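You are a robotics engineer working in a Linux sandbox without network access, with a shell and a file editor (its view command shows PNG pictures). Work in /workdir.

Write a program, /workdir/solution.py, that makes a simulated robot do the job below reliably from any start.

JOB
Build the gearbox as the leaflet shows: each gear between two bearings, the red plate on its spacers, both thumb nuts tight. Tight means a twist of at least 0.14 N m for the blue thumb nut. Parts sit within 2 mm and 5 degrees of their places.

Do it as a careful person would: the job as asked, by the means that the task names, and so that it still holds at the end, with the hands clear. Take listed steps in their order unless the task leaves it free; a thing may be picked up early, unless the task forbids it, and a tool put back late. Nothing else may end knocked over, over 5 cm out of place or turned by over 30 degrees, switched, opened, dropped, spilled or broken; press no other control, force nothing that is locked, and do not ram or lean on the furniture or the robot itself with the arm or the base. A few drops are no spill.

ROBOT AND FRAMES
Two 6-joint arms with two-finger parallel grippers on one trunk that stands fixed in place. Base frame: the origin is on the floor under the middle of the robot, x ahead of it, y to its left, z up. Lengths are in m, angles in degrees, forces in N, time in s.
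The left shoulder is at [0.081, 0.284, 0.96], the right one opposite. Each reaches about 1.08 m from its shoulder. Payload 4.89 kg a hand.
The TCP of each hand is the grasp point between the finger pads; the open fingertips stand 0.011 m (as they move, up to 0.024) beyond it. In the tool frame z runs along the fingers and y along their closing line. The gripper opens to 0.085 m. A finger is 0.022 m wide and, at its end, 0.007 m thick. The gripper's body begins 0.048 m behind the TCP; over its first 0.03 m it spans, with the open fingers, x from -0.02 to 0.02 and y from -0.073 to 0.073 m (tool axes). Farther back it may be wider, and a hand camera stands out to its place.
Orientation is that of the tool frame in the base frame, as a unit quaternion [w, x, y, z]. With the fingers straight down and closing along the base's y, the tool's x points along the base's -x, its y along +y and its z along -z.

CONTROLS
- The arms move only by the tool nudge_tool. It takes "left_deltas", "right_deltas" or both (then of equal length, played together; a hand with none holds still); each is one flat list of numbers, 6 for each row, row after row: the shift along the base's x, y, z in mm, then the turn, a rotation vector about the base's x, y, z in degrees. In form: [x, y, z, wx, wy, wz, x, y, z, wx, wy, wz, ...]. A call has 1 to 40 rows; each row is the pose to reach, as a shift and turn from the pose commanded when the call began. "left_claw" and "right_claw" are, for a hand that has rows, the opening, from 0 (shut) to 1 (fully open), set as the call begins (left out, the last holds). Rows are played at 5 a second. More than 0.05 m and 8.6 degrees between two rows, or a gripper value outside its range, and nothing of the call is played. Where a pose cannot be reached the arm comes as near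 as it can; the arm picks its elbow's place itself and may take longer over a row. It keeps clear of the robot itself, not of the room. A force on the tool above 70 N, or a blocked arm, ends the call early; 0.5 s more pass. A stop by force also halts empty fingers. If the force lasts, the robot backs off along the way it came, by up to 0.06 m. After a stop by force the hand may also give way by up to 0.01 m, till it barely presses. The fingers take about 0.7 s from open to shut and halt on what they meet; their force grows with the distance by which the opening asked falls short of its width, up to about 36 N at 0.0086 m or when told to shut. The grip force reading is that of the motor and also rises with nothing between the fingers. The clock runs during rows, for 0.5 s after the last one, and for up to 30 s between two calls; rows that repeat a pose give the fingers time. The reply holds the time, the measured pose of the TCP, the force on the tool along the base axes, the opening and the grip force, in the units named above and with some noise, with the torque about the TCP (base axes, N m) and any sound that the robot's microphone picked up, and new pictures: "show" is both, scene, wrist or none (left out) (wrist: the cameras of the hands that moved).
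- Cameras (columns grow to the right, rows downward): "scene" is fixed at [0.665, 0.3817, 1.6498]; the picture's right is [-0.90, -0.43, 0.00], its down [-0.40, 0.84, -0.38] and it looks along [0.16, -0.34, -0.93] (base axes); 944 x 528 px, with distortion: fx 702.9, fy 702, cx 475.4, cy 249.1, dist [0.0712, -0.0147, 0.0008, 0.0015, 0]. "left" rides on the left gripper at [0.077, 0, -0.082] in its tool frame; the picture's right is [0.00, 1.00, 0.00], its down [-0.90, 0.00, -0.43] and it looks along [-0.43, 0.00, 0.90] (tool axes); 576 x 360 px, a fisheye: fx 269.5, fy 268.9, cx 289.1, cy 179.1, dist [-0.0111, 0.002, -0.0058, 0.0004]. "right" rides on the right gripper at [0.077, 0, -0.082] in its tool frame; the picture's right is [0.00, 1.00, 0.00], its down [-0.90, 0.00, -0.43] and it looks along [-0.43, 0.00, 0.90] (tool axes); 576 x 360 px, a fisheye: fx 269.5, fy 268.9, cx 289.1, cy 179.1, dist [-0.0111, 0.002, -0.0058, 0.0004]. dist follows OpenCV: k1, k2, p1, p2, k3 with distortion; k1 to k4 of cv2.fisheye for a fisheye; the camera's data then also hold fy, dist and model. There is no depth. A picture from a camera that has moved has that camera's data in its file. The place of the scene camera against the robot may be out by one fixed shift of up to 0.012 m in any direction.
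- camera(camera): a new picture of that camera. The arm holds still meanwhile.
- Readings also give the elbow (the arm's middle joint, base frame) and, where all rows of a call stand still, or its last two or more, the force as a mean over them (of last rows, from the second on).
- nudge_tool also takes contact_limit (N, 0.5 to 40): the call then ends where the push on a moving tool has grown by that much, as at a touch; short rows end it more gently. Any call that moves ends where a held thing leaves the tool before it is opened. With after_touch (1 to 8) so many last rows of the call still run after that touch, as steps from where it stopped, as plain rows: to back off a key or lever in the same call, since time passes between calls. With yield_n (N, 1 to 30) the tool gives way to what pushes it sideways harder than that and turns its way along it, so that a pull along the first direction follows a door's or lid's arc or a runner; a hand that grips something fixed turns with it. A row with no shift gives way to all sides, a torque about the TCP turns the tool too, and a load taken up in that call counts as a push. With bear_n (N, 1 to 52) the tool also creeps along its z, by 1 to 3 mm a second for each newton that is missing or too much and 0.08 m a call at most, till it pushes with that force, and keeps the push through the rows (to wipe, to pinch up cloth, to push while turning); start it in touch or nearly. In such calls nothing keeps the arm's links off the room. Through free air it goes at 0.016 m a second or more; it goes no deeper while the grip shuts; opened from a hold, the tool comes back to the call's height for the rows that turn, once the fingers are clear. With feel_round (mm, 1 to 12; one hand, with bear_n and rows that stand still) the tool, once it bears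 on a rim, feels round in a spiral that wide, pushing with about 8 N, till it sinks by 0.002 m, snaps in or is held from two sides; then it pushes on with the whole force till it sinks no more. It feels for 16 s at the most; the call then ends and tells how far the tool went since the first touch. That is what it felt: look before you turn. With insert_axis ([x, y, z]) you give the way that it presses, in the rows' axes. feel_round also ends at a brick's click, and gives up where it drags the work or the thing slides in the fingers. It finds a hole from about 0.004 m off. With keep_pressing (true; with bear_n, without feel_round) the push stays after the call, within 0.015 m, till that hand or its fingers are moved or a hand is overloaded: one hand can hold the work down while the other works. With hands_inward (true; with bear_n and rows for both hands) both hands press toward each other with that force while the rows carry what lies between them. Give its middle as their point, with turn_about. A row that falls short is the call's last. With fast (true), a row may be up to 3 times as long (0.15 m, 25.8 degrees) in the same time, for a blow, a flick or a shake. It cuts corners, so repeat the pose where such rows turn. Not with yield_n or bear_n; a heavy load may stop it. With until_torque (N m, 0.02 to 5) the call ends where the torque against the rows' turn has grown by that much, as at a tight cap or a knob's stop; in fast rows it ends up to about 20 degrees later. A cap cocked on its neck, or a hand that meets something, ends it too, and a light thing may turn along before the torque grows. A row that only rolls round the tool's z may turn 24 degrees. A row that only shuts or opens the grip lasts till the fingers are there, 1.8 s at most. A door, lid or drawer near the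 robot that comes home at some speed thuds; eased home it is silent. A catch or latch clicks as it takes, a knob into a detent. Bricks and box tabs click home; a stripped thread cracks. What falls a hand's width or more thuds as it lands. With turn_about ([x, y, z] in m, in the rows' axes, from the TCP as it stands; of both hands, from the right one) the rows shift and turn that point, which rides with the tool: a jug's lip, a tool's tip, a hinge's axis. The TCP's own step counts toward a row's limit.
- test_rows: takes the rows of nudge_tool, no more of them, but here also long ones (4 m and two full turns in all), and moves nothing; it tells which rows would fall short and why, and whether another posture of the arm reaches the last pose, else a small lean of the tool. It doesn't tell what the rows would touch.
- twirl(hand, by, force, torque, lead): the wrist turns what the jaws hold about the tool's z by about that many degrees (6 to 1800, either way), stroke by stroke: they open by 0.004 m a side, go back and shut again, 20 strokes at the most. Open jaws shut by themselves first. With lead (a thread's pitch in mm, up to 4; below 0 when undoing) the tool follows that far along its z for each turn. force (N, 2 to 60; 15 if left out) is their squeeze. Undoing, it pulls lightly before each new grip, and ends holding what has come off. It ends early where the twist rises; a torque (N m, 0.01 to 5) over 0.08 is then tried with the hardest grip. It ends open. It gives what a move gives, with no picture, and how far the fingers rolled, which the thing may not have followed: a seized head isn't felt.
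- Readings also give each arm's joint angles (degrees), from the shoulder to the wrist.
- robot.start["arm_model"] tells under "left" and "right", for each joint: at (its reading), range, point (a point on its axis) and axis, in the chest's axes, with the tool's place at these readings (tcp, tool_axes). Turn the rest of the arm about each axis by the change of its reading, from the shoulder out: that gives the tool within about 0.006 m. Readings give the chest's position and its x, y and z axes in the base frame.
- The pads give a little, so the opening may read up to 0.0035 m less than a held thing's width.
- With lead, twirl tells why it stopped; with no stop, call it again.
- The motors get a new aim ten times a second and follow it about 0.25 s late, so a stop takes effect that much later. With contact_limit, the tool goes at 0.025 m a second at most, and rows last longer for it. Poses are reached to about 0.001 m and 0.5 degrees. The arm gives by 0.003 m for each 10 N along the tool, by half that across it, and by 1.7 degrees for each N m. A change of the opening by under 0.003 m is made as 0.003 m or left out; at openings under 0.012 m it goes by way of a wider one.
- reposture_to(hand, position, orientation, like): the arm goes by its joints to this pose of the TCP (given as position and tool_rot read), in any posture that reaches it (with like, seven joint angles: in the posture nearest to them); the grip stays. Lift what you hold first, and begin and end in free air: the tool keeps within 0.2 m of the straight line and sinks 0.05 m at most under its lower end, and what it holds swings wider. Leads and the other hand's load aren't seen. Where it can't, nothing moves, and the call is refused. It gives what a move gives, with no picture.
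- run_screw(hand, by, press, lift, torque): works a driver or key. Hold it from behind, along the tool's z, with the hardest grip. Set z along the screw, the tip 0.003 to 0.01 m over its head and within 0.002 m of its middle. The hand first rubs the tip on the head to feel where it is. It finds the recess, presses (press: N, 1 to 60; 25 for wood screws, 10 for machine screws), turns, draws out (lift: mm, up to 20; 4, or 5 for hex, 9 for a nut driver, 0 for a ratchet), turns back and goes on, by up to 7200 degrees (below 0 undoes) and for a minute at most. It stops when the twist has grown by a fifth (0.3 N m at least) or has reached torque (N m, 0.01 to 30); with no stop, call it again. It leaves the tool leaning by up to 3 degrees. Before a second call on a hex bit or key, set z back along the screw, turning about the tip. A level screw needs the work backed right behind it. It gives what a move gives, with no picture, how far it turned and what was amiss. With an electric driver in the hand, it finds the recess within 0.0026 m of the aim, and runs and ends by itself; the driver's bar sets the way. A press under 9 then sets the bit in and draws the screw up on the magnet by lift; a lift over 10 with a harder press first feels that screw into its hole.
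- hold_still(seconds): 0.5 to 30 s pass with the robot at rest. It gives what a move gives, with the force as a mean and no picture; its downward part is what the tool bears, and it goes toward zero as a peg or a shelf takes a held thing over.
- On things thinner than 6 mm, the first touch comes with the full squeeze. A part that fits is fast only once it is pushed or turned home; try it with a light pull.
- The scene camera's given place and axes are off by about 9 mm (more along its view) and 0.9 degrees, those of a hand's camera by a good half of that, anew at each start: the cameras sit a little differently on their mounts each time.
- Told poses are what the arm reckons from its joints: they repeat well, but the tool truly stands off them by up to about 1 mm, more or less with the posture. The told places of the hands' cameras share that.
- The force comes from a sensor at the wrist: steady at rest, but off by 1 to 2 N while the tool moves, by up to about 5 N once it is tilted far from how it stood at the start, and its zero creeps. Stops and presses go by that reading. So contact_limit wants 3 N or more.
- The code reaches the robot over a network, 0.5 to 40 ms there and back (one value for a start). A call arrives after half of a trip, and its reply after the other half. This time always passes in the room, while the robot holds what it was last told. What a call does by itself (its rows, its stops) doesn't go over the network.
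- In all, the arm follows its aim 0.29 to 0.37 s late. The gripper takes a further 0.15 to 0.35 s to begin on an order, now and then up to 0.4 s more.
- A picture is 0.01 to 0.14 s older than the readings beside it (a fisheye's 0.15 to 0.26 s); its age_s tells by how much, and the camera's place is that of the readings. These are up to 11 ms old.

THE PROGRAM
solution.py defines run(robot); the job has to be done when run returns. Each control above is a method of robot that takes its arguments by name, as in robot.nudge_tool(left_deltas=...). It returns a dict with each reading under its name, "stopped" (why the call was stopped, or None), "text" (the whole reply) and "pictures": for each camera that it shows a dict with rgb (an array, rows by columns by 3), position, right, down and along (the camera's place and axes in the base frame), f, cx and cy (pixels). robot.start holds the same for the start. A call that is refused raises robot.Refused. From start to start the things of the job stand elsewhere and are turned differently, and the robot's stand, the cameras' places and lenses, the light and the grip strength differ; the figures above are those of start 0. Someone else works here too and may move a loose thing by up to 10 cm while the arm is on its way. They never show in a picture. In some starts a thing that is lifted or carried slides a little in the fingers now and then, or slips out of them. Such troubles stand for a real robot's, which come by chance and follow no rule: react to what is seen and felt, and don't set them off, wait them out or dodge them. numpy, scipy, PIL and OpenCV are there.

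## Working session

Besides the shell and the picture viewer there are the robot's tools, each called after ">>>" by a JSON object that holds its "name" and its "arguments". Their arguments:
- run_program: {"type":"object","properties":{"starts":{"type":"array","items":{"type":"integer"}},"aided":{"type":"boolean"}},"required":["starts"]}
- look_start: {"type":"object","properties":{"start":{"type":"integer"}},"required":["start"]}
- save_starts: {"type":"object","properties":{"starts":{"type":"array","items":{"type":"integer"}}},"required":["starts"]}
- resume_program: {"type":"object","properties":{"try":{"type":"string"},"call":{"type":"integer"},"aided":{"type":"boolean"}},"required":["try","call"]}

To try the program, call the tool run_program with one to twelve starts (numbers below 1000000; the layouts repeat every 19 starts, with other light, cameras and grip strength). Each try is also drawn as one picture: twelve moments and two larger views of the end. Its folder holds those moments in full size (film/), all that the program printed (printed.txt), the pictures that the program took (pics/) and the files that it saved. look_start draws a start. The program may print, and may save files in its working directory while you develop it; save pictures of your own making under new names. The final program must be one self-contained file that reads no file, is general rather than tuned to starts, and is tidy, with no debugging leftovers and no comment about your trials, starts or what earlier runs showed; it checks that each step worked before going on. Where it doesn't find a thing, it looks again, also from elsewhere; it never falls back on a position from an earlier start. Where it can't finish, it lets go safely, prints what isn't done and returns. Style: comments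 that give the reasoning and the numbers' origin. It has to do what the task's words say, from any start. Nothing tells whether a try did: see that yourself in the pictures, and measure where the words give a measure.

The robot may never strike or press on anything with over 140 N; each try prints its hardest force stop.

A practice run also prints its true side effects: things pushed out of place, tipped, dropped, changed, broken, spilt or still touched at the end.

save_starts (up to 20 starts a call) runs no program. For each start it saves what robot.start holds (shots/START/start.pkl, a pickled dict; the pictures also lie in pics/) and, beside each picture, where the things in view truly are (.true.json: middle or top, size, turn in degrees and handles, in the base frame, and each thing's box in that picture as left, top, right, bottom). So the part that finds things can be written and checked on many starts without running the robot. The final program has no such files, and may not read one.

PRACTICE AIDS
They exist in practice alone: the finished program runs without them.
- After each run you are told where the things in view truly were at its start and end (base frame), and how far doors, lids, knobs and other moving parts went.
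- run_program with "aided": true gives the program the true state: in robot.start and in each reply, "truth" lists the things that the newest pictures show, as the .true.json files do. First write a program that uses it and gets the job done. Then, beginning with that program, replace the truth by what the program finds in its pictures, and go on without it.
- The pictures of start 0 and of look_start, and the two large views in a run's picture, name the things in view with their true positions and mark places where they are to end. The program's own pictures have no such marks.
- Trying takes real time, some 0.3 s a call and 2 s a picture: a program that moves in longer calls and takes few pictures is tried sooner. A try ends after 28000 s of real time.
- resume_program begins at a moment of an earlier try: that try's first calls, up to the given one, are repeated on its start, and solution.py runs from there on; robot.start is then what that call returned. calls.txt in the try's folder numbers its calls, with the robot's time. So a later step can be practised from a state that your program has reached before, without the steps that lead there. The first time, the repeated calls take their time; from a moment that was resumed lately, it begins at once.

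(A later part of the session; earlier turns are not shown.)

```bash
cd /workdir && ls && wc -l src/*.py && cat src/00_head.py src/10_view.py
```

```text
__pycache__
build.sh
cal1.pkl
cal1.py
cal1b.py
cal2.py
cal3.py
collect_main.py
collect_solution.py
data.py
dev.py
devrun.py
drops
drops_a.txt
drops_found.pkl
drops_true.pkl
dropset.py
frozen
good
logs.py
main.py
mk_drops.py
mk_true.py
mkdev.sh
mont.py
mounts.pkl
pics
runs
shots
solution.py
src
src_v1
start0
t1.py
t_avg.py
t_cal.py
t_close.py
t_drift.py
t_drops.py
t_feat.py
t_find.py
t_flat.py
t_home.py
t_last.py
t_leaf.py
t_leaf2.py
t_leaf3.py
t_mg.py
t_pecks.py
t_pics.py
t_plan.py
t_plate.py
t_rad.py
t_s20.py
t_survey.py
v
xlib.py
   91 src/00_head.py
  267 src/10_view.py
  294 src/20_kit.py
  237 src/30_arm.py
  109 src/40_plan.py
  487 src/50_job.py
 1485 total
"""Build the gearbox in the leaflet's order: lower bearings, gears, upper bearings,
spacers, red plate, thumb nuts.

Each hand first calibrates its own camera on the base plate.  Every part is then found
by fitting its outline to close-up pictures, gripped in a way that a reach and clearance
model allows, checked in the hand, and let down until it is felt to be home.
Lengths are in metres and angles in radians unless a name says otherwise.
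"""
import collections
import copy
import functools
import itertools

import cv2
import numpy as np
from scipy.optimize import least_squares
from scipy.spatial.transform import Rotation

MM = 0.001
DEG = np.pi / 180
UP = np.array([0.0, 0.0, 1.0])


class Trouble(Exception):
    """A step did not work out; the text says how."""


# ---------------------------------------------------------------- geometry

DOWN = np.diag([-1.0, 1.0, -1.0])  # fingers straight down, camera towards the robot


def mm(*values):
    return MM * np.array(values, float)


def grid(*axes):
    """All combinations of the values on the axes, one to a row."""
    return np.array(list(itertools.product(*axes)), float)


def unit(v):
    return v / np.maximum(np.linalg.norm(v, axis=-1, keepdims=True), 1e-12)


def turn(vector):
    """Rotation matrix of a rotation vector (or a stack of them)."""
    return Rotation.from_rotvec(vector).as_matrix()


def turn_between(a, b):
    """Rotation vector that takes orientation a to orientation b."""
    return Rotation.from_matrix(b @ a.T).as_rotvec()


def heading(angle):
    return np.stack([np.cos(angle), np.sin(angle), np.zeros_like(angle)], -1)


def wrap(angle):
    return (angle + np.pi) % (2 * np.pi) - np.pi


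def swing_to(axis):
    """Rotation vector of the shortest turn from the vertical to this axis."""
    return unit(np.cross(UP, axis)) * np.arccos(np.clip(axis[2], -1, 1))


def carried(points, place, frame):
    """Points given in the tool frame, in the base frame, for one pose or a stack of them."""
    return place[..., None, :] + points @ np.swapaxes(frame, -1, -2)


def tilt_of(frame):
    """Angle between a part's axis and the vertical, whichever end is up."""
    return np.arccos(min(1.0, abs(frame[2, 2])))


def yaw_of(frame):
    return np.arctan2(frame[1, 0], frame[0, 0])


def tool_frame(yaw, swing=(0.0, 0.0, 0.0)):
    return turn(swing) @ turn(UP * yaw) @ DOWN


def yaw_and_swing(frame):
    swing = swing_to(-frame[:, 2])
    return yaw_of(turn(-swing) @ frame @ DOWN), swing


# ---------------------------------------------------------------- the gripper's shape

FULL_OPENING = 0.085


def tip_reach(opening):
    """How far the fingertips stand beyond the TCP: they swing on a linkage (touched on a table)."""
    return np.interp(opening, [0.0, 0.012, 0.025, 0.038, 0.051, 0.064, 0.085],
                     [0.0238, 0.0245, 0.024, 0.0229, 0.0208, 0.018, 0.0111])


def finger_blocks(opening):
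    """Convex pieces of both fingers in the tool frame, by their eight corners."""
    gap, tip = opening / 2 / MM, tip_reach(opening) / MM
    # Each between two cross-sections (half width, inner y, outer y, z in mm):
    # the thin end, the pad behind it, the linkage.
    pieces = [((11, gap, gap + 7, tip), (11, gap, gap + 7, tip - 6)),
              ((11, gap, gap + 14, tip - 7), (11, gap, gap + 14, tip - 38)),
              ((19, gap + 1, gap + 24, tip - 39), (19, 8, 58 + gap / 3, -58))]
    return MM * np.array([[(sx * half, side * y, z) for half, inner, outer, z in piece
                           for sx in (-1, 1) for y in (inner, outer)]
                          for piece in pieces for side in (-1, 1)])


def spread(corners, step):
    """Points all through a block given by eight corners, at most step apart."""
    points = corners.reshape(2, 2, 2, 3)
    for _ in range(3):
        count = int(np.linalg.norm(points[1] - points[0], axis=-1).max() / step) + 2
        points = np.moveaxis(np.linspace(points[0], points[1], count), 0, 2)
    return points.reshape(-1, 3)


def box(xs, ys, zs):
    return MM * grid(xs, ys, zs)


# Behind the fingers, in the tool frame: knuckles, body and wrist, camera, cable plug.
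HAND = np.vstack([spread(block, 0.016) for block in (
    box((-20, 20), (-73, 73), (-78, -48)), box((-40, 40), (-40, 40), (-200, -78)),
    box((60, 105), (-22, 22), (-125, -72)), box((-62, -30), (-18, 18), (-140, -90)))])


# ---------------------------------------------------------------- pictures

# Cues that an edge can show in.  The first four have a sign: brighter, warmer (orange against
# blue), redder or busier (as gear teeth are) on the outside.  ANY is an edge of either sign.
LIGHT, WARM, RED, BUSY, ANY = range(5)


def sample(image, pixels):
    """Bilinear values at an array of pixels; zero outside the image."""
    flat = np.float32(pixels).reshape(-1, 2)
    rows = np.zeros((len(flat) // 1024 + 1, 1024, 2), np.float32)  # remap wants a picture's shape
    rows.reshape(-1, 2)[:len(flat)] = flat
    values = cv2.remap(image, rows, None, cv2.INTER_LINEAR).reshape(-1, *image.shape[2:])
    return values[:len(flat)].reshape(pixels.shape[:-1] + image.shape[2:])


def blur(image, sigma):
    return cv2.GaussianBlur(image, (0, 0), sigma)


def cue_images(rgb):
    """The signed cues, as ratios, which a shadow does not change."""
    red, green, blue = cv2.split(np.float32(rgb))
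    grey = (red + green + blue) / 3
    light, level = np.log(grey + 12), blur(grey, 6) + 12
    slope = np.hypot(*np.gradient(blur(light, 0.7)))
    busy = np.log(1 + blur(slope, 1.3) / (np.median(slope) + 0.003))
    return light, (red - blue) / level, (red - green) / level, busy


def edge_fields(rgb, clear):
    """For each cue, the gradient over the strongest one nearby, so that faint edges count like
    strong ones.  For ANY the angle is doubled, which drops the sign."""
    fields = []
    for image in cue_images(rgb):
        dy, dx = np.gradient(blur(image, 0.7))
        size = np.hypot(dx, dy)
        grain = 2.5 * np.median(size[clear > 0]) + 0.004  # most of a picture is plain
        fields.append((dx + 1j * dy) * clear / (blur(cv2.dilate(size, np.ones((3, 3))), 1) + grain))
    fields.append(fields[LIGHT] ** 2 / (np.abs(fields[LIGHT]) + 0.05))
    return [np.float32(np.dstack([f.real, f.imag])) for f in fields]


class View:
    """One picture of a hand camera.  Its pose follows from the tool's pose and the arm's mount."""

    def __init__(self, picture, arm):
        self.rgb, self.lens, self.arm = picture["rgb"], picture, arm
        self.tool, self.frame = arm.place, arm.frame
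        # The pixels that show the scene: inside the lens's circle and off the fingers.
        self.clear = np.zeros(self.rgb.shape[:2], np.uint8)
        cv2.circle(self.clear, (int(picture["cx"]), int(picture["cy"])), int(1.04 * picture["f"]), 1, -1)
        self.clear[[0, 1, -2, -1]] = 0
        self.clear *= self.uncovered(self.tool + finger_blocks(arm.opening) @ self.frame.T)
        fields = np.vstack(edge_fields(self.rgb, self.clear))
        self.sharp, self.soft = np.int16(1000 * fields), np.int16(1000 * blur(fields, 1.3))

    @property
    def eye(self):
        return self.tool + self.frame @ self.arm.camera_at

    def project(self, points):
        """Pixels of points in the base frame, by OpenCV's fisheye model."""
        seen = (points - self.eye) @ (self.frame @ self.arm.camera_axes)
        off_axis = np.hypot(seen[..., 0], seen[..., 1]) + 1e-12
        angle = np.minimum(np.arctan2(off_axis, seen[..., 2]), 1.5)
        bent = angle * np.polyval(np.r_[self.lens["dist"][::-1], 1.0], angle * angle) / off_axis
        return np.stack([seen[..., 0] * bent * self.lens["f"] + self.lens["cx"],
                         seen[..., 1] * bent * self.lens["fy"] + self.lens["cy"]], -1)

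    def uncovered(self, blocks):
        """The pixels that these convex blocks leave free."""
        free = np.ones(self.rgb.shape[:2], np.uint8)
        for block in blocks:
            corners = cv2.convexHull(np.int32(np.round(self.project(block))))
            cv2.fillConvexPoly(free, corners, 0)
            cv2.polylines(free, [corners], True, 0, 4)
        return free

    def without(self, things):
        """The same view, in which what these things cover counts neither for nor against a fit."""
        view = copy.copy(self)
        view.clear = self.clear * self.uncovered(block for thing in things for block in thing.blocks())
        return view

    def erase(self, things):
        """Wipe out the edges that these things account for, so that nothing else is made of them.
        Whatever lies on top of them keeps its edges."""
        free = np.ones_like(self.clear)
        for thing in things:
            probe = Probe(self, thing.kind, thing.centre, thing.frame)
            for pixel in np.int32(probe.pixels[probe.agreement(np.zeros(2), soft=True) > 0.15] + 0.5):
                cv2.circle(free, pixel.tolist(), 3, 0, -1)
        gone = np.tile(free, (ANY + 1, 1)) == 0
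        self.sharp[gone] = self.soft[gone] = 0

    def shows(self, points):
        return sample(self.clear, self.project(points)) > 0


# ---------------------------------------------------------------- fitting outlines

# An outline is an array with a row for each sample: point, tangent, outward, cue, weight.
POINT, TANGENT, OUTWARD, CUE, WEIGHT = slice(0, 3), slice(3, 6), slice(6, 9), 9, 10


def outline(points, tangents, outward, cue, weight=1.0):
    rows = np.empty((len(points), 11))
    rows[:, POINT], rows[:, TANGENT], rows[:, OUTWARD] = points, tangents, outward
    rows[:, CUE], rows[:, WEIGHT] = cue, weight
    return rows


def circle(centre, radius, cue, weight=1.0):
    count = max(14, int(2.5 * radius / MM))
    out = heading(np.arange(count) * 2 * np.pi / count)
    return outline(centre + radius * out, np.cross(UP, out), out, cue, weight)


def rectangle(half, corner, cue, weight=1.0, step=0.004):
    """The straight sides of a rectangle with rounded corners."""
    sides = []
    for across, along in (0, 1), (1, 0):
        spots = np.linspace(-1, 1, int(2 * half[along] / step)) * (half[along] - corner)
        for out in np.eye(3)[across], -np.eye(3)[across]:
            points = half[across] * out + np.outer(spots, np.eye(3)[along])
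            sides.append(outline(points, np.eye(3)[along], out, cue, weight))
    return np.vstack(sides)


class Probe:
    """A thing's outline as it would appear in one view."""

    def __init__(self, view, kind, centre, frame):
        self.view, self.centre = view, centre
        rows = kind.edges((view.eye - centre) @ frame)
        self.points = centre + rows[:, POINT] @ frame.T
        # Across the edge as the camera sees it, pointing outward.
        across = unit(np.cross(rows[:, TANGENT] @ frame.T, self.points - view.eye))
        across *= np.where(np.sum(across * (rows[:, OUTWARD] @ frame.T), 1) < 0, -1, 1)[:, None]
        self.pixels = view.project(self.points)
        step = (view.project(self.points + 1e-4 * across) - self.pixels) / 1e-4
        self.normal, self.pull = unit(step), across * np.linalg.norm(step, axis=1, keepdims=True)
        angle = np.arctan2(step[:, 1], step[:, 0]) * np.where(rows[:, CUE] == ANY, 2, 1)
        weights = rows[:, WEIGHT] * sample(view.clear, self.pixels)
        self.expected = np.float32(heading(angle)[:, :2] * weights[:, None] / 1000)
        self.layer = np.float32(rows[:, CUE] * len(view.clear))
        self.seen = np.abs(weights).sum()

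    def agreement(self, shifts, soft=False):
        """How well each sample meets an edge of its sort, for stacks of pixel shifts."""
        pixels = np.float32(self.pixels) + np.float32(shifts)
        pixels[..., 1] = np.clip(pixels[..., 1], 0, len(self.view.clear) - 1) + self.layer
        found = sample(self.view.soft if soft else self.view.sharp, pixels)
        return found[..., 0] * self.expected[:, 0] + found[..., 1] * self.expected[:, 1]

    def equations(self, window):
        """Normal equations for the shift and turn that bring the samples onto nearby edges."""
        offsets = np.linspace(-2.5, 2.5, 15) * window
        votes = np.maximum(self.agreement(offsets[:, None, None] * self.normal), 0) ** 3
        votes *= np.exp(-0.5 * (offsets[:, None] / window) ** 2)
        slopes = np.c_[self.pull, np.cross(self.points - self.centre, self.pull)]
        weights = np.sqrt(votes.sum(0)) + 1e-9
        return (slopes.T * weights) @ slopes, slopes.T @ (offsets @ votes / weights)


def match(views, kind, centre, frame):
    """Mean agreement of the outline with the views: about 0.6 for a good fit, 0 for none."""
    probes = [Probe(view, kind, centre, frame) for view in views]
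    return sum(p.agreement(np.zeros(2)).sum() for p in probes) / (sum(p.seen for p in probes) + 5)


def refine(views, kind, centre, frame, freedoms, windows=(2.0, 2.0, 1.5, 1.5, 1.0, 1.0, 1.0)):
    """Draw an outline onto the edges.  freedoms: the shifts and turns allowed, as rows of six."""
    for window in windows:
        # Damping keeps still what the pictures can't tell: 6 mm or 30 degrees weigh as a pixel.
        matrix, vector = np.diag([3e4] * 3 + [3.0] * 3), np.zeros(6)
        for view in views:
            more, further = Probe(view, kind, centre, frame).equations(window)
            matrix, vector = matrix + more, vector + further
        step = np.linalg.solve(freedoms @ matrix @ freedoms.T, freedoms @ vector) @ freedoms
        centre, frame = centre + step[:3], turn(step[3:]) @ frame
    return centre, frame


FREE = np.eye(6)
SLIDING = FREE[[0, 1]]
LEVEL = FREE[[0, 1, 2, 5]]
FLAT = FREE[[0, 1, 5]]


def search_flat(view, kind, around, half, yaws, pitch):
    """Best place and frame of a flat outline at around's height, by correlation in plan view."""
    rows = kind.edges(UP)
    rim = int(np.linalg.norm(rows[:, :2], axis=1).max() / pitch) + 2
    xs, ys = (pitch * np.arange(-int(h / pitch) - rim, int(h / pitch) + rim + 1) for h in half)
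    plan = around + np.stack(np.meshgrid(xs, ys, [0.0]), -1)[:, :, 0]
    pixels = view.project(plan)
    fields = edge_fields(sample(view.rgb, pixels), sample(view.clear, pixels))
    planes = np.array([blur(field, 1.2) for field in fields]).transpose(0, 3, 1, 2).copy()
    cues, best = rows[:, CUE].astype(int), (-np.inf,)
    for yaw in yaws:
        frame = turn(yaw * UP)
        cells = rim + np.int32(np.round(rows[:, POINT] @ frame.T / pitch))
        outward = rows[:, OUTWARD] @ frame.T
        angles = np.arctan2(outward[:, 1], outward[:, 0]) * np.where(cues == ANY, 2, 1)
        total = np.zeros((len(ys) - 2 * rim, len(xs) - 2 * rim), np.float32)
        for (x, y, _), cue, expected in zip(cells, cues, heading(angles) * rows[:, WEIGHT, None]):
            for plane, factor in zip(planes[cue], np.float32(expected)):
                total += factor * plane[y:y + total.shape[0], x:x + total.shape[1]]
        y, x = np.unravel_index(total.argmax(), total.shape)
        if total[y, x] > best[0]:
            best = total[y, x], plan[y + rim, x + rim], frame
    return best[1:]


def find_flat(view, kind, around, half, yaws, pitch, rises=(0,), freedoms=FLAT):
    """A flat thing anywhere within half of around, tried at several heights, and its match."""
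    poses = [refine([view], kind, *search_flat(view, kind, around + rise * UP, half, yaws, pitch),
                    freedoms, (3, 3, 2, 2, 1.5, 1)) for rise in rises]
    scores = [match([view], kind, *pose) for pose in poses]
    return Thing(kind, *poses[np.argmax(scores)]), max(scores)
```

```bash
cd /workdir && cat src/20_kit.py
```

```text
# ---------------------------------------------------------------- the kit (sizes measured on its parts)

def column(x, y, radius, bottom, top):
    """Corners of an upright prism around a circle (mm)."""
    ring = radius * heading(np.arange(16) * np.pi / 8) + [x, y, 0]
    return MM * np.vstack([ring + bottom * UP, ring + top * UP])


class Flat:
    """A plate-like thing.  Its frame lies in the middle of its top face, y along its length.
    wall: the height of the side under its first outline, where that has the top's colour."""

    def __init__(self, name, edges, blocks=(), radius=None, usual=None, wall=0.0):
        self.name, self.rows, self.blocks = name, np.vstack(edges), blocks
        self.radius, self.usual = radius, usual  # as for Round
        self.walls = wall * (np.arange(len(self.rows)) < len(edges[0]))

    def edges(self, eye):
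        """Where a wall faces the eye, its foot is the edge that shows."""
        rows = self.rows.copy()
        rows[:, 2] -= self.walls * (np.sum(rows[:, OUTWARD] * (eye - rows[:, POINT]), 1) > 0)
        return rows


class Round:
    """A turned part.  Its frame lies in the middle of its body, z along its axis.  Sizes in mm.

    body: radius and half height of the cylinder that is gripped.
    stub: radius, bottom and top of a shaft or collar.
    rims: silhouettes of cylinders as they show in a cue: radius, bottom, top, cue, weight.
    rings: circles on the upper end: radius, height, cue, weight.
    under: those on the lower end, if the part has a right way up.
    usual: what match() gives for a clear sight of it.
    """

    def __init__(self, name, body, rims, rings, usual, stub=None, under=None):
        self.name, self.usual, self.either_way = name, usual, under is None
        self.radius, self.half = mm(*body)
        cylinders = [(body[0], -body[1], body[1])] + [stub] * bool(stub)
        self.cylinders = MM * np.array(cylinders)
        self.blocks = [column(0, 0, *cylinder) for cylinder in cylinders]
        self.rims = [(mm(r, bottom, top), circle(np.zeros(3), r * MM, cue, weight))
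                     for r, bottom, top, cue, weight in rims]
        self.ends = [[circle(h * MM * UP, r * MM, cue, weight) for r, h, cue, weight in end]
                     for end in (rings, under or [(r, -h, *rest) for r, h, *rest in rings])]

    def edges(self, eye):
        aside, bearing = np.hypot(*eye[:2]), np.arctan2(eye[1], eye[0])
        slant = np.arctan2(aside, abs(eye[2]))
        rows = list(self.ends[int(eye[2] < 0)]) if slant < 70 * DEG else []
        for (radius, bottom, top), ring in self.rims:
            # A face's edge is silhouette where just one of face and wall is seen.
            rim = [ring[(ring[:, OUTWARD] @ eye > radius) != (face * (eye[2] - z) > 0)] + z * np.eye(11)[2]
                   for face, z in ((1, top), (-1, bottom))]
            count = int((top - bottom) * np.sin(slant) / (2.5 * MM))
            if aside > radius and count:
                heights = bottom + (np.arange(count) + 0.5) / count * (top - bottom)
                rim += [outline(radius * out + np.outer(heights, UP), UP, out, *ring[0, CUE:])
                        for out in heading(bearing + np.arccos(radius / aside) * np.array([-1, 1]))]
            rim = np.vstack(rim)
            if radius < self.radius - 2 * MM:  # a collar or shaft shows only beside the body
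                level = (eye[2] - np.sign(top) * self.half) / (eye[2] - rim[:, 2:3] + 1e-9)
                rim = rim[np.linalg.norm((eye + level * (rim[:, POINT] - eye))[:, :2], axis=1) > self.radius]
            rows.append(rim)
        return np.vstack(rows)

    def rest_height(self, axis=UP):
        """Height of its frame over a level surface that the part touches."""
        return (self.cylinders[:, :1] * np.hypot(axis[0], axis[1]) - self.cylinders[:, 1:] * axis[2]).max()


class Thing:
    def __init__(self, kind, centre, frame):
        self.kind, self.centre, self.frame = kind, centre, frame

    def point(self, local):
        return self.centre + local @ self.frame.T

    def blocks(self):
        return [self.point(block) for block in self.kind.blocks]

    def floor(self):
        """The point under a round part's middle, as low as its lowest point."""
        return self.centre - self.kind.rest_height(self.frame[:, 2]) * UP

    def quality(self, views):
        """How well the views bear it out: 1 is usual, and an outline put anywhere gets up to a half."""
        return match(views, self.kind, self.centre, self.frame) / self.kind.usual

    def is_like(self, other):
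        return self.kind is other.kind and np.linalg.norm(self.centre - other.centre) < self.kind.radius


def shaft_ends(radius):
    return [(radius, 9, 16, ANY, 1), (radius, -16, -9, ANY, 1)]


SMALL_BEARING = Round("small bearing", (11, 4), [(11, -4, 4, ANY, 0.3)],
                      [(8.9, 4, WARM, 1), (5.8, 4, WARM, -1)], 0.72)
LARGE_BEARING = Round("large bearing", (14, 4), [(14, -4, 4, ANY, 0.3)],
                      [(11.9, 4, WARM, -1), (7.8, 4, WARM, 1)], 0.75)
SMALL_GEAR = Round("small gear", (13.5, 6), [(14.2, -6, 6, WARM, -1), *shaft_ends(3.6)],
                   [(1.8, 16, LIGHT, 1), (6.1, 7.5, WARM, 1)], 0.74, stub=(4, -16, 16))
MEDIUM_GEAR = Round("medium gear", (18.5, 6), [(20.8, -6, 6, BUSY, -1), *shaft_ends(3.6)],
                    [(1.8, 16, LIGHT, 1.5), (4, 16, LIGHT, -1), (7.3, 9, BUSY, -1), (17.5, 6, BUSY, 1)],
                    0.48, stub=(4, -16, 16))
# The large gear is dark, but a lamp's sheen can make it brighter than the board.
LARGE_GEAR = Round("large gear", (26.5, 6), [(27.4, -6, 6, LIGHT, 0.5), (27.4, -6, 6, ANY, 0.5), *shaft_ends(5.6)],
                   [(2.9, 16, LIGHT, 1), (5.9, 16, LIGHT, -1)], 0.63, stub=(6, -16, 16))
SPACER = Round("spacer", (7, 14), [(6.7, -14, 14, LIGHT, 1)], [(3.1, 14, LIGHT, 0.7)], 0.74)
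NUT = Round("thumb nut", (11, 5), [(10.9, -5, 5, LIGHT, 0.6), (10.6, -5, 5, WARM, 0.6), (6.2, -9, -5, WARM, 1.5)],
            [(3, 5, LIGHT, 1)], 0.75, stub=(6.2, -9, 5), under=[(3, -9, ANY, 1), (6.2, -9, ANY, 0.4)])

SHAFTS = {"large": -32.5, "medium": 12.9, "small": 45.75}  # mm along the base plate
POSTS, POST_HEIGHT = (-76, 76), 49
POCKETS = [(y, 14 if size == "large" else 11) for size, y in SHAFTS.items()]  # place, radius

BOARD_TOP, BOARD_THICKNESS = 0.748, 8 * MM  # the height is a first guess; a touch measures it
BOARD = Flat("board", [rectangle(mm(150, 280), 5 * MM, WARM, step=0.012)],
             [box((-150, 150), (-280, 280), (-8, 0))])
# Built into the board: rails under the red plate, stands for the gears, pegs for the spacers.
FIXTURES = Flat("fixtures", [BOARD.rows],
                [box((-115, -55), (y - 4, y + 4), (0, 8)) for y in (-62, 62)]
                + [column(85, y, r, 0, 10) for y, r in ((-170, 10), (155, 8), (225, 8))]
                + [column(-75, y, 2.5, 0, 14) for y in (-160, -220)])



def wedge(half_width):
    """Steps that cover a card which stands on the y axis and leans back at 65 degrees."""
    return [box((h / 2.15, 280), (-half_width, half_width), [h + 4]) for h in range(0, 280, 4)]


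def card_edge(start, end, outward):
    """An edge of white card against the table's wood, in both cues that show it."""
    points = np.linspace(mm(*start), mm(*end), int(np.linalg.norm(np.subtract(end, start)) / 10))
    along = unit(points[-1] - points[0])
    return np.vstack([outline(points, along, outward, WARM), outline(points, along, outward, LIGHT, -1)])


# The leaflet is an A3 card.  Its frame lies in the middle of its foot, on the table.
LEAFLET_FOOT = Flat("leaflet", [card_edge((0, -205, 0), (0, 205, 0), (-1, 0, 0))])
LEAFLET = Flat("leaflet", [LEAFLET_FOOT.rows, *[card_edge((2, 210 * side, 4), (65, 210 * side, 140), (0, side, 0))
                                                for side in (-1, 1)]], wedge(215), usual=0.45)
# Until it has been seen, it might stand anywhere behind the board.
UNSEEN_LEAFLET = Flat("leaflet", [LEAFLET.rows], wedge(900))

BASE_THICKNESS = 8 * MM
SCREW_SPOTS = MM * grid((-24, 24), (-66, 66), [0.5])
SCREW = Flat("screw", [circle(np.zeros(3), 2.6 * MM, LIGHT)])
SCREWS = [circle(spot, 2.6 * MM, LIGHT) for spot in SCREW_SPOTS]
BASE = Flat("base plate",
            [rectangle(mm(33, 88), 12 * MM, ANY), *SCREWS,
             *[circle(mm(0, y, 3), (r + 3) * MM, ANY) for y, r in POCKETS]],
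            [box((-33, 33), (-88, 88), (-8, 0)), *[column(0, y, r + 4, 0, 4) for y, r in POCKETS],
             *[column(0, y, 3.5, 0, POST_HEIGHT) for y in POSTS]])

# For aiming: only the screws and the long sides, which look the same from either end.
BASE_MARKS = Flat("base plate", [*SCREWS, BASE.rows[np.abs(BASE.rows[:, 0]) == 33 * MM][::3]], usual=0.6)

PLATE_TOP = 37  # over the base plate, when it lies on the spacers
PLATE = Flat("red plate",
             [rectangle(mm(22, 88), 12 * MM, RED, -1),
              *[circle(mm(0, y, 0), (r - 2.3) * MM, RED) for y, r in POCKETS],
              *[circle(mm(0, y, 0), 3.6 * MM, RED) for y in POSTS]],
             [box((-22, 22), (-88, 88), (-9, 0))], radius=22 * MM, usual=0.7, wall=9 * MM)


# ---------------------------------------------------------------- what stands where

class Terrain:
    """A height map, one cell a millimetre, of the table and the things given."""

    ORIGIN, CELLS = np.array([0.35, -0.8]), (950, 1600)

    def __init__(self, board, things):
        # Hands travel above this height, 8 mm over a nut that sits loose on its post.
        self.floor = board.centre[2] + BASE_THICKNESS + (POST_HEIGHT + 16) * MM
        self.heights = np.full(self.CELLS, board.centre[2] - BOARD_THICKNESS, np.float32)
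        # Keep out well behind and beside the board, where a wall or other things may stand.
        blocks = [board.point(box(xs, ys, [300])) for xs, ys in (
            ((360, 900), (-900, 900)), ((-200, 900), (500, 900)), ((-200, 900), (-500, -900)))]
        blocks += [block for thing in (board, *things) for block in thing.blocks()]
        for block in sorted(blocks, key=lambda b: b[:, 2].max()):
            cells = np.int32(np.round((block[:, :2] - self.ORIGIN) / MM))[:, ::-1].copy()
            cv2.fillConvexPoly(self.heights, cv2.convexHull(cells), float(block[:, 2].max()))
        self.grown = {0: self.heights}

    def height(self, points, margin=0):
        """The highest top within margin (whole mm) of each point."""
        if margin not in self.grown:
            disc = cv2.getStructuringElement(cv2.MORPH_ELLIPSE, (2 * margin + 1,) * 2)
            self.grown[margin] = cv2.dilate(self.heights, disc)
        cells = np.int32((points[..., :2] - self.ORIGIN) / MM + 0.5).clip(0, np.array(self.CELLS) - 1)
        return self.grown[margin][cells[..., 0], cells[..., 1]]

    def gap(self, points, margin):
        """Least height of the points over the map, taken over the last but one axis."""
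        return (points[..., 2] - self.height(points, margin)).min(-1)


# ---------------------------------------------------------------- finding parts

def leaning(tilt, count):
    """Frames whose axes lean by tilt degrees, towards so many sides."""
    return list(turn(tilt * DEG * heading(np.arange(count) * 2 * np.pi / count)))


# How a loose part may lie, in steps of about 15 degrees.
UPRIGHT, UPSIDE_DOWN, LYING = leaning(0, 1), leaning(180, 1), leaning(90, 24)
PROPPED = [frame for tilt, count in ((15, 6), (30, 12), (45, 17), (60, 20), (75, 23))
           for frame in leaning(tilt, count)]


def nearest_views(views, point, count=4):
    return sorted((view for view in views if view.shows(point)),
                  key=lambda view: np.linalg.norm(view.eye - point))[:count]


def scan(views, kind, centre, frame, shifts):
    """A coarse match() for many shifts of one pose."""
    total, seen = np.zeros(len(shifts)), 5.0
    for view in views:
        probe = Probe(view, kind, centre, frame)
        moved = view.project(centre + shifts) - view.project(centre)
        total += probe.agreement(moved[:, None], soft=True).sum(1)
        seen += probe.seen
    return total / seen


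def locate(views, kind, floor):
    """The round part that rests within about 12 mm of floor and best explains the views, and how
    well.  A less likely way to lie has to fit clearly better than a likelier one."""
    shifts = MM * grid(range(-12, 13, 2), range(-12, 13, 2), (-8, -4, 0, 4, 8))

    def best(frames, freedoms):
        tries = []
        for frame in frames:
            centre = floor + kind.rest_height(frame[:, 2]) * UP
            scores = scan(views, kind, centre, frame, shifts)
            tries.append((scores.max(), centre + shifts[scores.argmax()], frame))
        tries.sort(key=lambda t: -t[0])
        parts = [Thing(kind, *refine(views, kind, centre, frame, freedoms)) for _, centre, frame in tries[:4]]
        return max(((part, part.quality(views)) for part in parts), key=lambda pair: pair[1])

    part, quality = best(UPRIGHT, FREE[:3])
    if not kind.either_way:
        others = [(UPSIDE_DOWN, FREE[:3]), (LYING, LEVEL), (PROPPED + [f @ DOWN for f in PROPPED], FREE)]
    else:
        others = [(LYING[:12], LEVEL), (UPRIGHT + PROPPED, FREE)] if quality < 0.9 else [(UPRIGHT, FREE)]
    for frames, freedoms in others:
        other, better = best(frames, freedoms)
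        if better > quality + 0.08:
            part, quality = other, better
    return part, quality


def candidates(views, kind, frames, middles, ground):
    """Where, within 3 cm of the middles, the part most seems to rest in one of the frames, best
    first.  It rests on the ground, or at the middle's own height where that is greater."""
    tile = MM * grid(np.arange(-28.75, 30, 2.5), np.arange(-28.75, 30, 2.5), [0])
    spots, scores = [], []
    for middle in middles:
        points, near = middle + tile, nearest_views(views, middle)
        points[:, 2] = np.maximum(ground.height(points), middle[2])
        spots.append(points)
        scores.append(np.max([scan(near, kind, middle + kind.rest_height(frame[:, 2]) * UP, frame, points - middle)
                              for frame in frames], 0))
    spots, scores = np.vstack(spots), np.concatenate(scores)
    while scores.max() > 0:
        spot = spots[scores.argmax()]
        yield spot
        scores[np.linalg.norm((spots - spot)[:, :2], axis=1) < kind.radius + 6 * MM] = 0


def locate_held(view, part):
    """The part in the fingers, given how it was gripped.  Between the pads it can only slide in
    their plane and swing about the closing line; a slide along the line of sight does not show."""
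    closing = view.frame[:, 1]
    across = unit(np.cross(closing, part.centre - view.eye))
    freedoms = np.array([[*across, 0, 0, 0], [0, 0, 0, *closing]])
    shifts = np.outer(np.arange(-12, 12.5, 0.5) * MM, across)
    tries = []
    for swing in np.arange(-45, 46, 5) * DEG:
        frame = turn(swing * closing) @ part.frame
        scores = scan([view], part.kind, part.centre, frame, shifts)
        tries.append((scores.max(), part.centre + shifts[scores.argmax()], frame))
    tries.sort(key=lambda t: -t[0])
    first, *others = [Thing(part.kind, *refine([view], part.kind, centre, frame, freedoms))
                      for _, centre, frame in [(0, part.centre, part.frame), *tries[:3]]]
    best = max(others, key=lambda thing: thing.quality([view]))
    return best if best.quality([view]) > first.quality([view]) + 0.15 else first
```

```bash
cd /workdir && cat src/30_arm.py src/40_plan.py
```

```text
# ---------------------------------------------------------------- one arm

TOUCH = 6.0  # N: well over the 2 N that the wrist's sensor is off by while it moves


class Arm:
    """Moves one hand to absolute poses, knows what it can reach and takes its pictures."""

    def __init__(self, robot, name):
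        self.robot, self.name = robot, name
        self.side = 1 if name == "left" else -1
        self.offset = np.zeros(3)  # added to its readings, so that both arms agree on places
        self.held = None  # the part in the fingers, as a Thing in the tool frame
        self._measure_links(robot.start)
        self._read(robot.start)
        # The camera in the tool frame: as told for now, calibrated later.
        told = robot.start["pictures"][name]
        axes = self.frame.T @ np.array([told["right"], told["down"], told["along"]]).T
        self.camera_axes = Rotation.from_matrix(axes).as_matrix()
        self.camera_at = self.frame.T @ (np.array(told["position"]) - self.place)

    def _measure_links(self, start):
        model = start["arm_model"][self.name]
        point, axis = np.array(model["point"]), np.array(model["axis"])
        across = axis[1]

        def flat(v):
            return np.linalg.norm(v - (v @ across) * across)

        self.shoulder = point[0] + start["chest position"]
        self.stretch = flat(point[3] - point[1]) + flat(point[4] - point[3])
        self.sidestep = (point[5] - point[0]) @ across
        self.wrist_link = abs((point[6] - point[5]) @ axis[5])
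        self.hand_length = abs((np.array(model["tcp"]) - point[5]) @ axis[6])

    def _read(self, reply):
        w, x, y, z = reply[self.name + "_tool_rot"]
        self.place = reply[self.name + "_position"] + self.offset
        self.frame = Rotation.from_quat([x, y, z, w]).as_matrix()
        self.opening, self.squeeze = reply[self.name + "_finger_gap"], reply[self.name + "_grip_force"]
        self.reply = reply

    def _call(self, control, **options):
        """Use one of the robot's controls.  Returns why it stopped early, or None."""
        try:
            self._read(control(**options))
        except self.robot.Refused as why:
            raise Trouble(f"a call for the {self.name} arm was refused: {why}") from why
        return self.reply["stopped"]

    def posture(self, place, frame):
        """Shoulder pan, wrist roll, spare reach and the wrist's joints for (stacks of) poses."""
        along = frame[..., 2]
        outer = place - self.hand_length * along
        rel = outer - self.shoulder
        pan = (np.arctan2(rel[..., 1], rel[..., 0])
               - np.arcsin(self.sidestep / np.hypot(rel[..., 0], rel[..., 1])))
        across = heading(pan + np.pi / 2)
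        link = unit(np.cross(along, across))
        inner = outer - self.wrist_link * link
        forearm = inner - self.sidestep * across
        spare = self.stretch - np.linalg.norm(forearm - self.shoulder, axis=-1)
        spare = np.where(np.abs(np.sum(along * across, -1)) < 0.94, spare, -1.0)  # wrist singularity
        roll = np.arctan2(np.sum(frame[..., 1] * link, -1), -np.sum(frame[..., 0] * link, -1))
        return pan, -roll, spare, np.stack([outer, inner, forearm], -2)

    def spare_reach(self, place, frame):
        """How far the elbow is from straight (m); negative too beyond the roll joint's range."""
        _, roll, spare, _ = self.posture(place, frame)
        return np.where(np.abs(roll) < 165 * DEG, spare, -1.0)

    def clearance(self, terrain, place, frame):
        """Height over the terrain of the hand's body and of the wrist, whose joints are 65 mm round."""
        wrist = self.posture(place, frame)[3]
        return np.minimum(terrain.gap(carried(HAND, place, frame), 12), terrain.gap(wrist, 12) - 0.065)

    def _unwound(self, place, frame):
        """Yaw and swing, with the yaw counted the way that the roll joint has to go."""
        pan, roll, _, _ = self.posture(place, frame)
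        yaw, swing = yaw_and_swing(frame)
        return pan + roll + wrap(yaw - pan - roll), swing

    def leg(self, start, end, step):
        """Poses from start to end, eased at both ends and within a row's limits."""
        (yaw0, swing0), (yaw1, swing1) = self._unwound(*start), self._unwound(*end)
        angle = np.linalg.norm(swing1 - swing0) + abs(yaw1 - yaw0)
        count = int(max(1, np.ceil(np.linalg.norm(end[0] - start[0]) / step - 1e-6),
                        np.ceil(angle / (8.3 * DEG))))
        speeds = np.r_[0.5, np.ones(count - 1), 0.5] if count > 2 and step > 0.01 else np.ones(count)
        return [(start[0] + s * (end[0] - start[0]),
                 tool_frame(yaw0 + s * (yaw1 - yaw0), swing0 + s * (swing1 - swing0)))
                for s in np.cumsum(speeds) / speeds.sum()]

    def move(self, *stops, step=0.045, settle=0, opening=None, show="none", **options):
        """Go through (place, frame) stops in straight legs, in as few calls as the limits allow.
        Rows count from the measured pose, so each move makes up for what the last one missed."""
        poses, last = [], (self.place, self.frame)
        for stop in stops:
            poses += [last] * bool(poses) + self.leg(last, stop, step)
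            last = stop
        poses += [last] * settle
        claw = {} if opening is None else {self.name + "_claw": float(min(opening / FULL_OPENING, 1))}
        while poses:
            rows = [np.r_[(p - self.place) / MM, turn_between(self.frame, f) / DEG] for p, f in poses[:40]]
            rows = list(itertools.takewhile(lambda row: np.linalg.norm(row[3:]) < 168, rows))
            poses = poses[len(rows):]
            if self._call(self.robot.nudge_tool, show="none" if poses else show, **claw, **options,
                          **{self.name + "_deltas": np.ravel(rows).tolist()}):
                break
        return self.reply["stopped"]

    def go(self, *stops, **options):
        """As move, where nothing should be met."""
        stopped = self.move(*stops, **options)
        if stopped:
            raise Trouble(f"the {self.name} arm was stopped: {stopped}")

    def ease(self, place, frame):
        """Go among the parts, slowly enough to give up at a light touch."""
        if (self.move((place, frame), step=5 * MM, settle=1, contact_limit=TOUCH)
                or np.linalg.norm(self.place - place) > 2.5 * MM):
            raise Trouble(f"the {self.name} hand met something on its way")

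    def feel(self, place, frame):
        """Go down until something is touched, and tell how far above place that was.
        The contact limit acts only when the aim is some 5 mm past the touch, a firm push.
        Near place the aim stays shallower, and a touch shows as the hand falling short of it."""
        for depth in mm(2.5, 5, 7.5):
            stopped = self.move((place - depth * UP, frame), step=MM, contact_limit=TOUCH)
            rise = (self.place - place)[2]
            if stopped:
                break
            if rise + depth > 1.2 * MM:  # in free air poses are reached to about 1 mm
                self.go((self.place + (rise + depth) * UP, self.frame))  # takes the push off
                break
        return rise

    def grip(self, opening):
        self.go((self.place, self.frame), opening=opening, settle=1)

    def grips(self, kind):
        """Whether the shut fingers have that part's width, which reads up to 3.5 mm too small."""
        return -4.5 * MM < self.opening - 2 * kind.radius < 2 * MM

    def look(self, *stops, **options):
        """Go there and take a picture; two still rows let it catch up with the readings."""
        self.go(*stops, settle=2, show="wrist", **options)
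        return View(self.reply["pictures"][self.name], self)

    def screw(self, turns, pitch, **options):
        """Turn what is between the fingers, a turn to a call at most.
        Tells whether it ended because the torque asked for was reached."""
        calls, place, frame = int(np.ceil(abs(turns))), self.place, self.frame
        for _ in range(calls):
            stopped = self._call(self.robot.twirl, hand=self.name, by=float(360 * turns / calls),
                                 lead=float(np.sign(turns) * pitch / MM), **options)
            if "torque" in (stopped or ""):
                return True
            # The hand wanders by half a millimetre in a turn, and would take the work along.
            self.go((np.r_[place[:2], self.place[2]], frame))
        return False

    def correct(self, by):
        self.offset, self.place = self.offset + by, self.place + by

    def in_hand(self):
        """The held part in the base frame."""
        return Thing(self.held.kind, self.place + self.frame @ self.held.centre, self.frame @ self.held.frame)

    def lifted(self, place, frame, floor):
        """The same pose, raised until the hand and what it holds are above floor."""
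        points = np.vstack([HAND, *finger_blocks(0.02), *finger_blocks(FULL_OPENING),
                            *(self.held.blocks() if self.held else [])])
        return place + max(0.0, floor - carried(points, place, frame)[:, 2].min()) * UP, frame

    def route(self, terrain, place, frame):
        """Stops that lead up over the parts, across, and to just above the pose.  If the straight way
        swings the hand into something or out of reach, it goes higher or nearer the body."""
        floor = terrain.floor
        start, end = self.lifted(self.place, self.frame, floor), self.lifted(place, frame, floor)
        for rise, back in (0, 0), (0.03, 0), (0.03, 0.04), (0.06, 0.06), (0.1, 0.1):
            vias = [(p + rise * UP - back * unit(p - self.shoulder), f) for p, f in (start, end)]
            poses = self.leg(*vias, 0.02)
            places, frames = np.array([p for p, _ in poses]), np.array([f for _, f in poses])
            if (all(self.lifted(p, f, floor - 5 * MM)[0][2] == p[2] for p, f in poses)
                    and self.posture(places, frames)[2].min() > 0
                    and self.clearance(terrain, places, frames).min() > 0):
                break
        stops, last = [], (self.place, self.frame)
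        for stop in start, *vias, end:
            if np.linalg.norm(stop[0] - last[0]) > MM or not np.allclose(stop[1], last[1]):
                stops.append(stop)
                last = stop
        return stops[:-1] + [end]

    def viewpoint(self, terrain, target, yaws, distance=0.17, slant=25 * DEG, tilt=0.0):
        """A pose from which the camera sees target, at the first of the yaws that serves.
        The fingers lean away from the shoulder as far as the reach demands."""
        ray = np.array([-np.sin(slant), 0, np.cos(slant)])
        outward = np.cross(heading(self.posture(target, DOWN)[0]), UP)
        for more, yaw in itertools.product(np.arange(0, 50, 5) * DEG, yaws):
            frame = tool_frame(yaw, outward * (tilt + more))
            place, _ = self.lifted(target - frame @ (self.camera_at + distance * ray), frame, terrain.floor)
            if self.spare_reach(place, frame) > 0.01 and self.clearance(terrain, place, frame) > 0:
                return place, frame
        return None


def calibrate(arm, views, guess, felt):
    """Find how the camera really sits on the hand, from the base plate's four screws as seen from
    several sides.  guess is within 3 cm of the plate; felt tells that its height is exact."""
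    yaw, sightings = yaw_of(guess.frame), []
    for view in views:
        base, _ = find_flat(view, BASE, guess.centre, (0.03, 0.03), yaw + np.arange(-3, 4) * DEG,
                            MM, rises=mm(-16, -8, 0, 8, 16), freedoms=FREE)
        for spot in SCREW_SPOTS:
            pose = refine([view], SCREW, base.point(spot), base.frame, SLIDING)
            if match([view], SCREW, *pose) > 0.25:
                sightings.append((view, spot, view.project(pose[0])))
    told_at, told_axes = arm.camera_at, arm.camera_axes

    def base_for(x):
        return Thing(BASE, guess.centre + x[6:9] * MM, turn((yaw + x[9] * DEG) * UP))

    def misses(x):
        """Pixel errors; then the told mount, trusted to about 5 mm and half a degree."""
        arm.camera_at, arm.camera_axes = told_at + x[:3] * MM, told_axes @ turn(x[3:6] * DEG)
        errors = [view.project(base_for(x).point(spot)) - pixel for view, spot, pixel in sightings]
        return np.r_[np.ravel(errors), x[:3] / 30, x[3:6] / 3, x[8] * 5 * felt]

    x = least_squares(misses, np.zeros(10), loss="soft_l1", f_scale=0.4).x
    if np.sum(np.linalg.norm(misses(x)[:-7].reshape(-1, 2), axis=1) < 1.2) < 3 * len(views):
        arm.camera_at, arm.camera_axes = told_at, told_axes
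        raise Trouble("the base plate's screws were not seen well enough")
    return base_for(x)


# ---------------------------------------------------------------- choosing a grip

# A step of the leaflet.  y and z: where the part's frame ends, in mm on the base plate.
# engage: how many mm above that it first meets what it goes onto.
# slack: within so many mm of home it is past all that it can land on, and may be let go.
# grips, best first: a point so many mm up from the fingertips goes so many mm over that frame.
Step = collections.namedtuple("Step", "kind y z engage slack grips")

BEARINGS = {"large": LARGE_BEARING, "medium": SMALL_BEARING, "small": SMALL_BEARING}
# The medium gear goes in first: it has a neighbour on either side, 0.4 and 0.9 mm away.
GEARS = {"medium": MEDIUM_GEAR, "small": SMALL_GEAR, "large": LARGE_GEAR}
STEPS = (
    # A lower bearing is held by its upper half, since the pocket's rim is 4 mm high.
    [Step(kind, SHAFTS[size], 4, 4, 2, ((2, 2.3), (1, 2.5))) for size, kind in BEARINGS.items()]
    + [Step(kind, SHAFTS[size], 17, 12, 3, ((6, 0.5), (4, 2), (0, 1))) for size, kind in GEARS.items()]
    + [Step(kind, SHAFTS[size], 30, 7, 3, ((4, 2.5), (2, 2.3), (1, 2.5))) for size, kind in BEARINGS.items()]
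    + [Step(SPACER, y, 14, POST_HEIGHT, 35, ((8, 4), (4, 6), (-0.5, 1))) for y in POSTS]
    + [Step(PLATE, 0, PLATE_TOP, POST_HEIGHT - 28, 2.5, ((5, -4), (4, -2.5)))]
    # A nut drops 6 mm down the post before it meets the thread, and then takes six turns.
    + [Step(NUT, y, POST_HEIGHT + 3, 6, 3, ((6, 1.5), (3, 1.5), (0, 1))) for y in POSTS])

# A pose of the tool at a part.  early: how far above it the fingertips may land on something.
Stance = collections.namedtuple("Stance", "cost place frame opening early")
Plan = collections.namedtuple("Plan", "cost arm hold pick put goal final")
NOWHERE = Stance(np.inf, None, None, None, None)


@functools.lru_cache(maxsize=None)
def finger_points(width, opening):
    """The space that the fingers sweep between these openings: pads closely, linkage coarsely."""
    wide, shut = finger_blocks(opening), finger_blocks(width)
    return np.vstack([spread(block, 4 * MM) for block in (*wide[:4], *shut[:2])]
                     + [spread(block, 9 * MM) for block in wide[4:]])


def hold_for(kind, lean, bite, at, spin=0.0):
    """A part in the tool frame.  With a positive lean the camera's side of the hand is raised."""
    frame = (turn(spin * UP) @ DOWN @ turn([0, lean, 0])).T
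    return Thing(kind, (tip_reach(2 * kind.radius) - bite * MM) * UP - at * MM * frame[:, 2], frame)


def best_stance(arm, terrain, hold, thing, spares, earlies=(0.0,), square=False):
    """The roomiest tool pose that has the held part where thing is.  A round part may be turned
    about its axis.  spares: how much wider than it the fingers open."""
    frames = thing.frame[None]
    if isinstance(hold.kind, Round):
        axis = thing.frame[:, 2]
        level = np.arctan2(axis[1], axis[0])  # start from a turn with a level closing line
        frames = (turn(np.arccos(np.clip(axis[2], -1, 1)) * heading(level + np.pi / 2))
                  @ turn(np.outer(level + np.arange(0, 360, 10) * DEG, UP)))
        if hold.kind.either_way:
            frames = np.vstack([frames, frames @ DOWN])
    tools = frames @ hold.frame.T
    places = thing.centre - tools @ hold.centre
    lift = terrain.floor - np.vstack(thing.blocks())[:, 2].min()
    spare = np.minimum(arm.spare_reach(places, tools), arm.spare_reach(places + lift * UP, tools))
    usable = (spare > 4 * MM) & (tools[:, 2, 2] < -0.25)
    places, tools, spare = places[usable], tools[usable], spare[usable]
    # A bent elbow, little roll and a level closing line are better; so is closing across the
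    # base plate, where its ends and screws are in sight.
    costs = (0.7 * (spare < 0.015) + 0.15 * np.abs(arm.posture(places, tools)[1])
             + 4 * np.abs(tools[:, 2, 1]) + square * 2 * np.abs(tools[:, :, 1] @ thing.frame[:, 1]))
    costs[arm.clearance(terrain, places, tools) < 5 * MM] = np.inf
    best, width = NOWHERE, 2 * hold.kind.radius
    for (narrow, spare), early in itertools.product(enumerate(spares), earlies):
        points = carried(finger_points(width, width + spare), places + early * UP, tools)
        room = np.select([terrain.gap(points, margin) > 0.7 * MM for margin in (7, 4, 2)], [0, 1, 3], np.inf)
        total = costs + room + narrow + 0.5 * early / MM
        if len(total) and total.min() < best.cost:
            i = total.argmin()
            best = Stance(total[i], places[i], tools[i], width + spare, early)
    return best


def best_plan(arms, terrain, step, part, goals, final):
    """The best way to take part to one of the goals with one grip, or None.  Leaning the hand
    about its closing line gains reach and lets it set a lying part upright."""
    best = None
    spins = (-np.pi / 2, np.pi / 2) if part.kind is PLATE else (0.0,)
    for lean in sorted(range(-30, 91, 5), key=abs):
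        for (rank, grip), spin, (second, arm) in itertools.product(
                enumerate(step.grips), spins, enumerate(arms)):
            cost = abs(lean) / 8 + rank + 0.3 * second
            if best and cost >= best.cost:
                continue
            hold = hold_for(part.kind, lean * DEG, *grip, spin)
            pick = best_stance(arm, terrain, hold, part, mm(12, 6))
            for goal in goals if pick.cost < np.inf else []:
                put = best_stance(arm, terrain, hold, goal, mm(7),
                                  mm(0, 1.5) if final else mm(0, 2, 5), square=final)
                if cost + pick.cost + put.cost < (best.cost if best else np.inf):
                    best = Plan(cost + pick.cost + put.cost, arm, hold, pick, put, goal, final)
    return best


def free_spots(arms, terrain, board, count=3):
    """Bare places on the board with room for the fingers, within the reach of both arms if may be."""
    bare = np.abs(terrain.heights - board.centre[2]) < 0.5 * MM
    room = cv2.distanceTransform(np.uint8(bare), cv2.DIST_L2, 3) * MM
    spots = board.point(MM * grid(range(-120, 121, 10), range(-250, 251, 10), [0]))
    cells = np.int32((spots[:, :2] - terrain.ORIGIN) / MM)
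    reach = np.min([arm.posture(spots + 0.1 * UP, DOWN[None])[2] for arm in arms], 0)
    merit = np.minimum(room[cells[:, 0], cells[:, 1]], 0.045) + 0.3 * np.minimum(reach, 0.03)
    for _ in range(count):
        spot = spots[merit.argmax()]
        merit[np.linalg.norm(spots - spot, axis=1) < 0.06] = -np.inf
        yield spot
```

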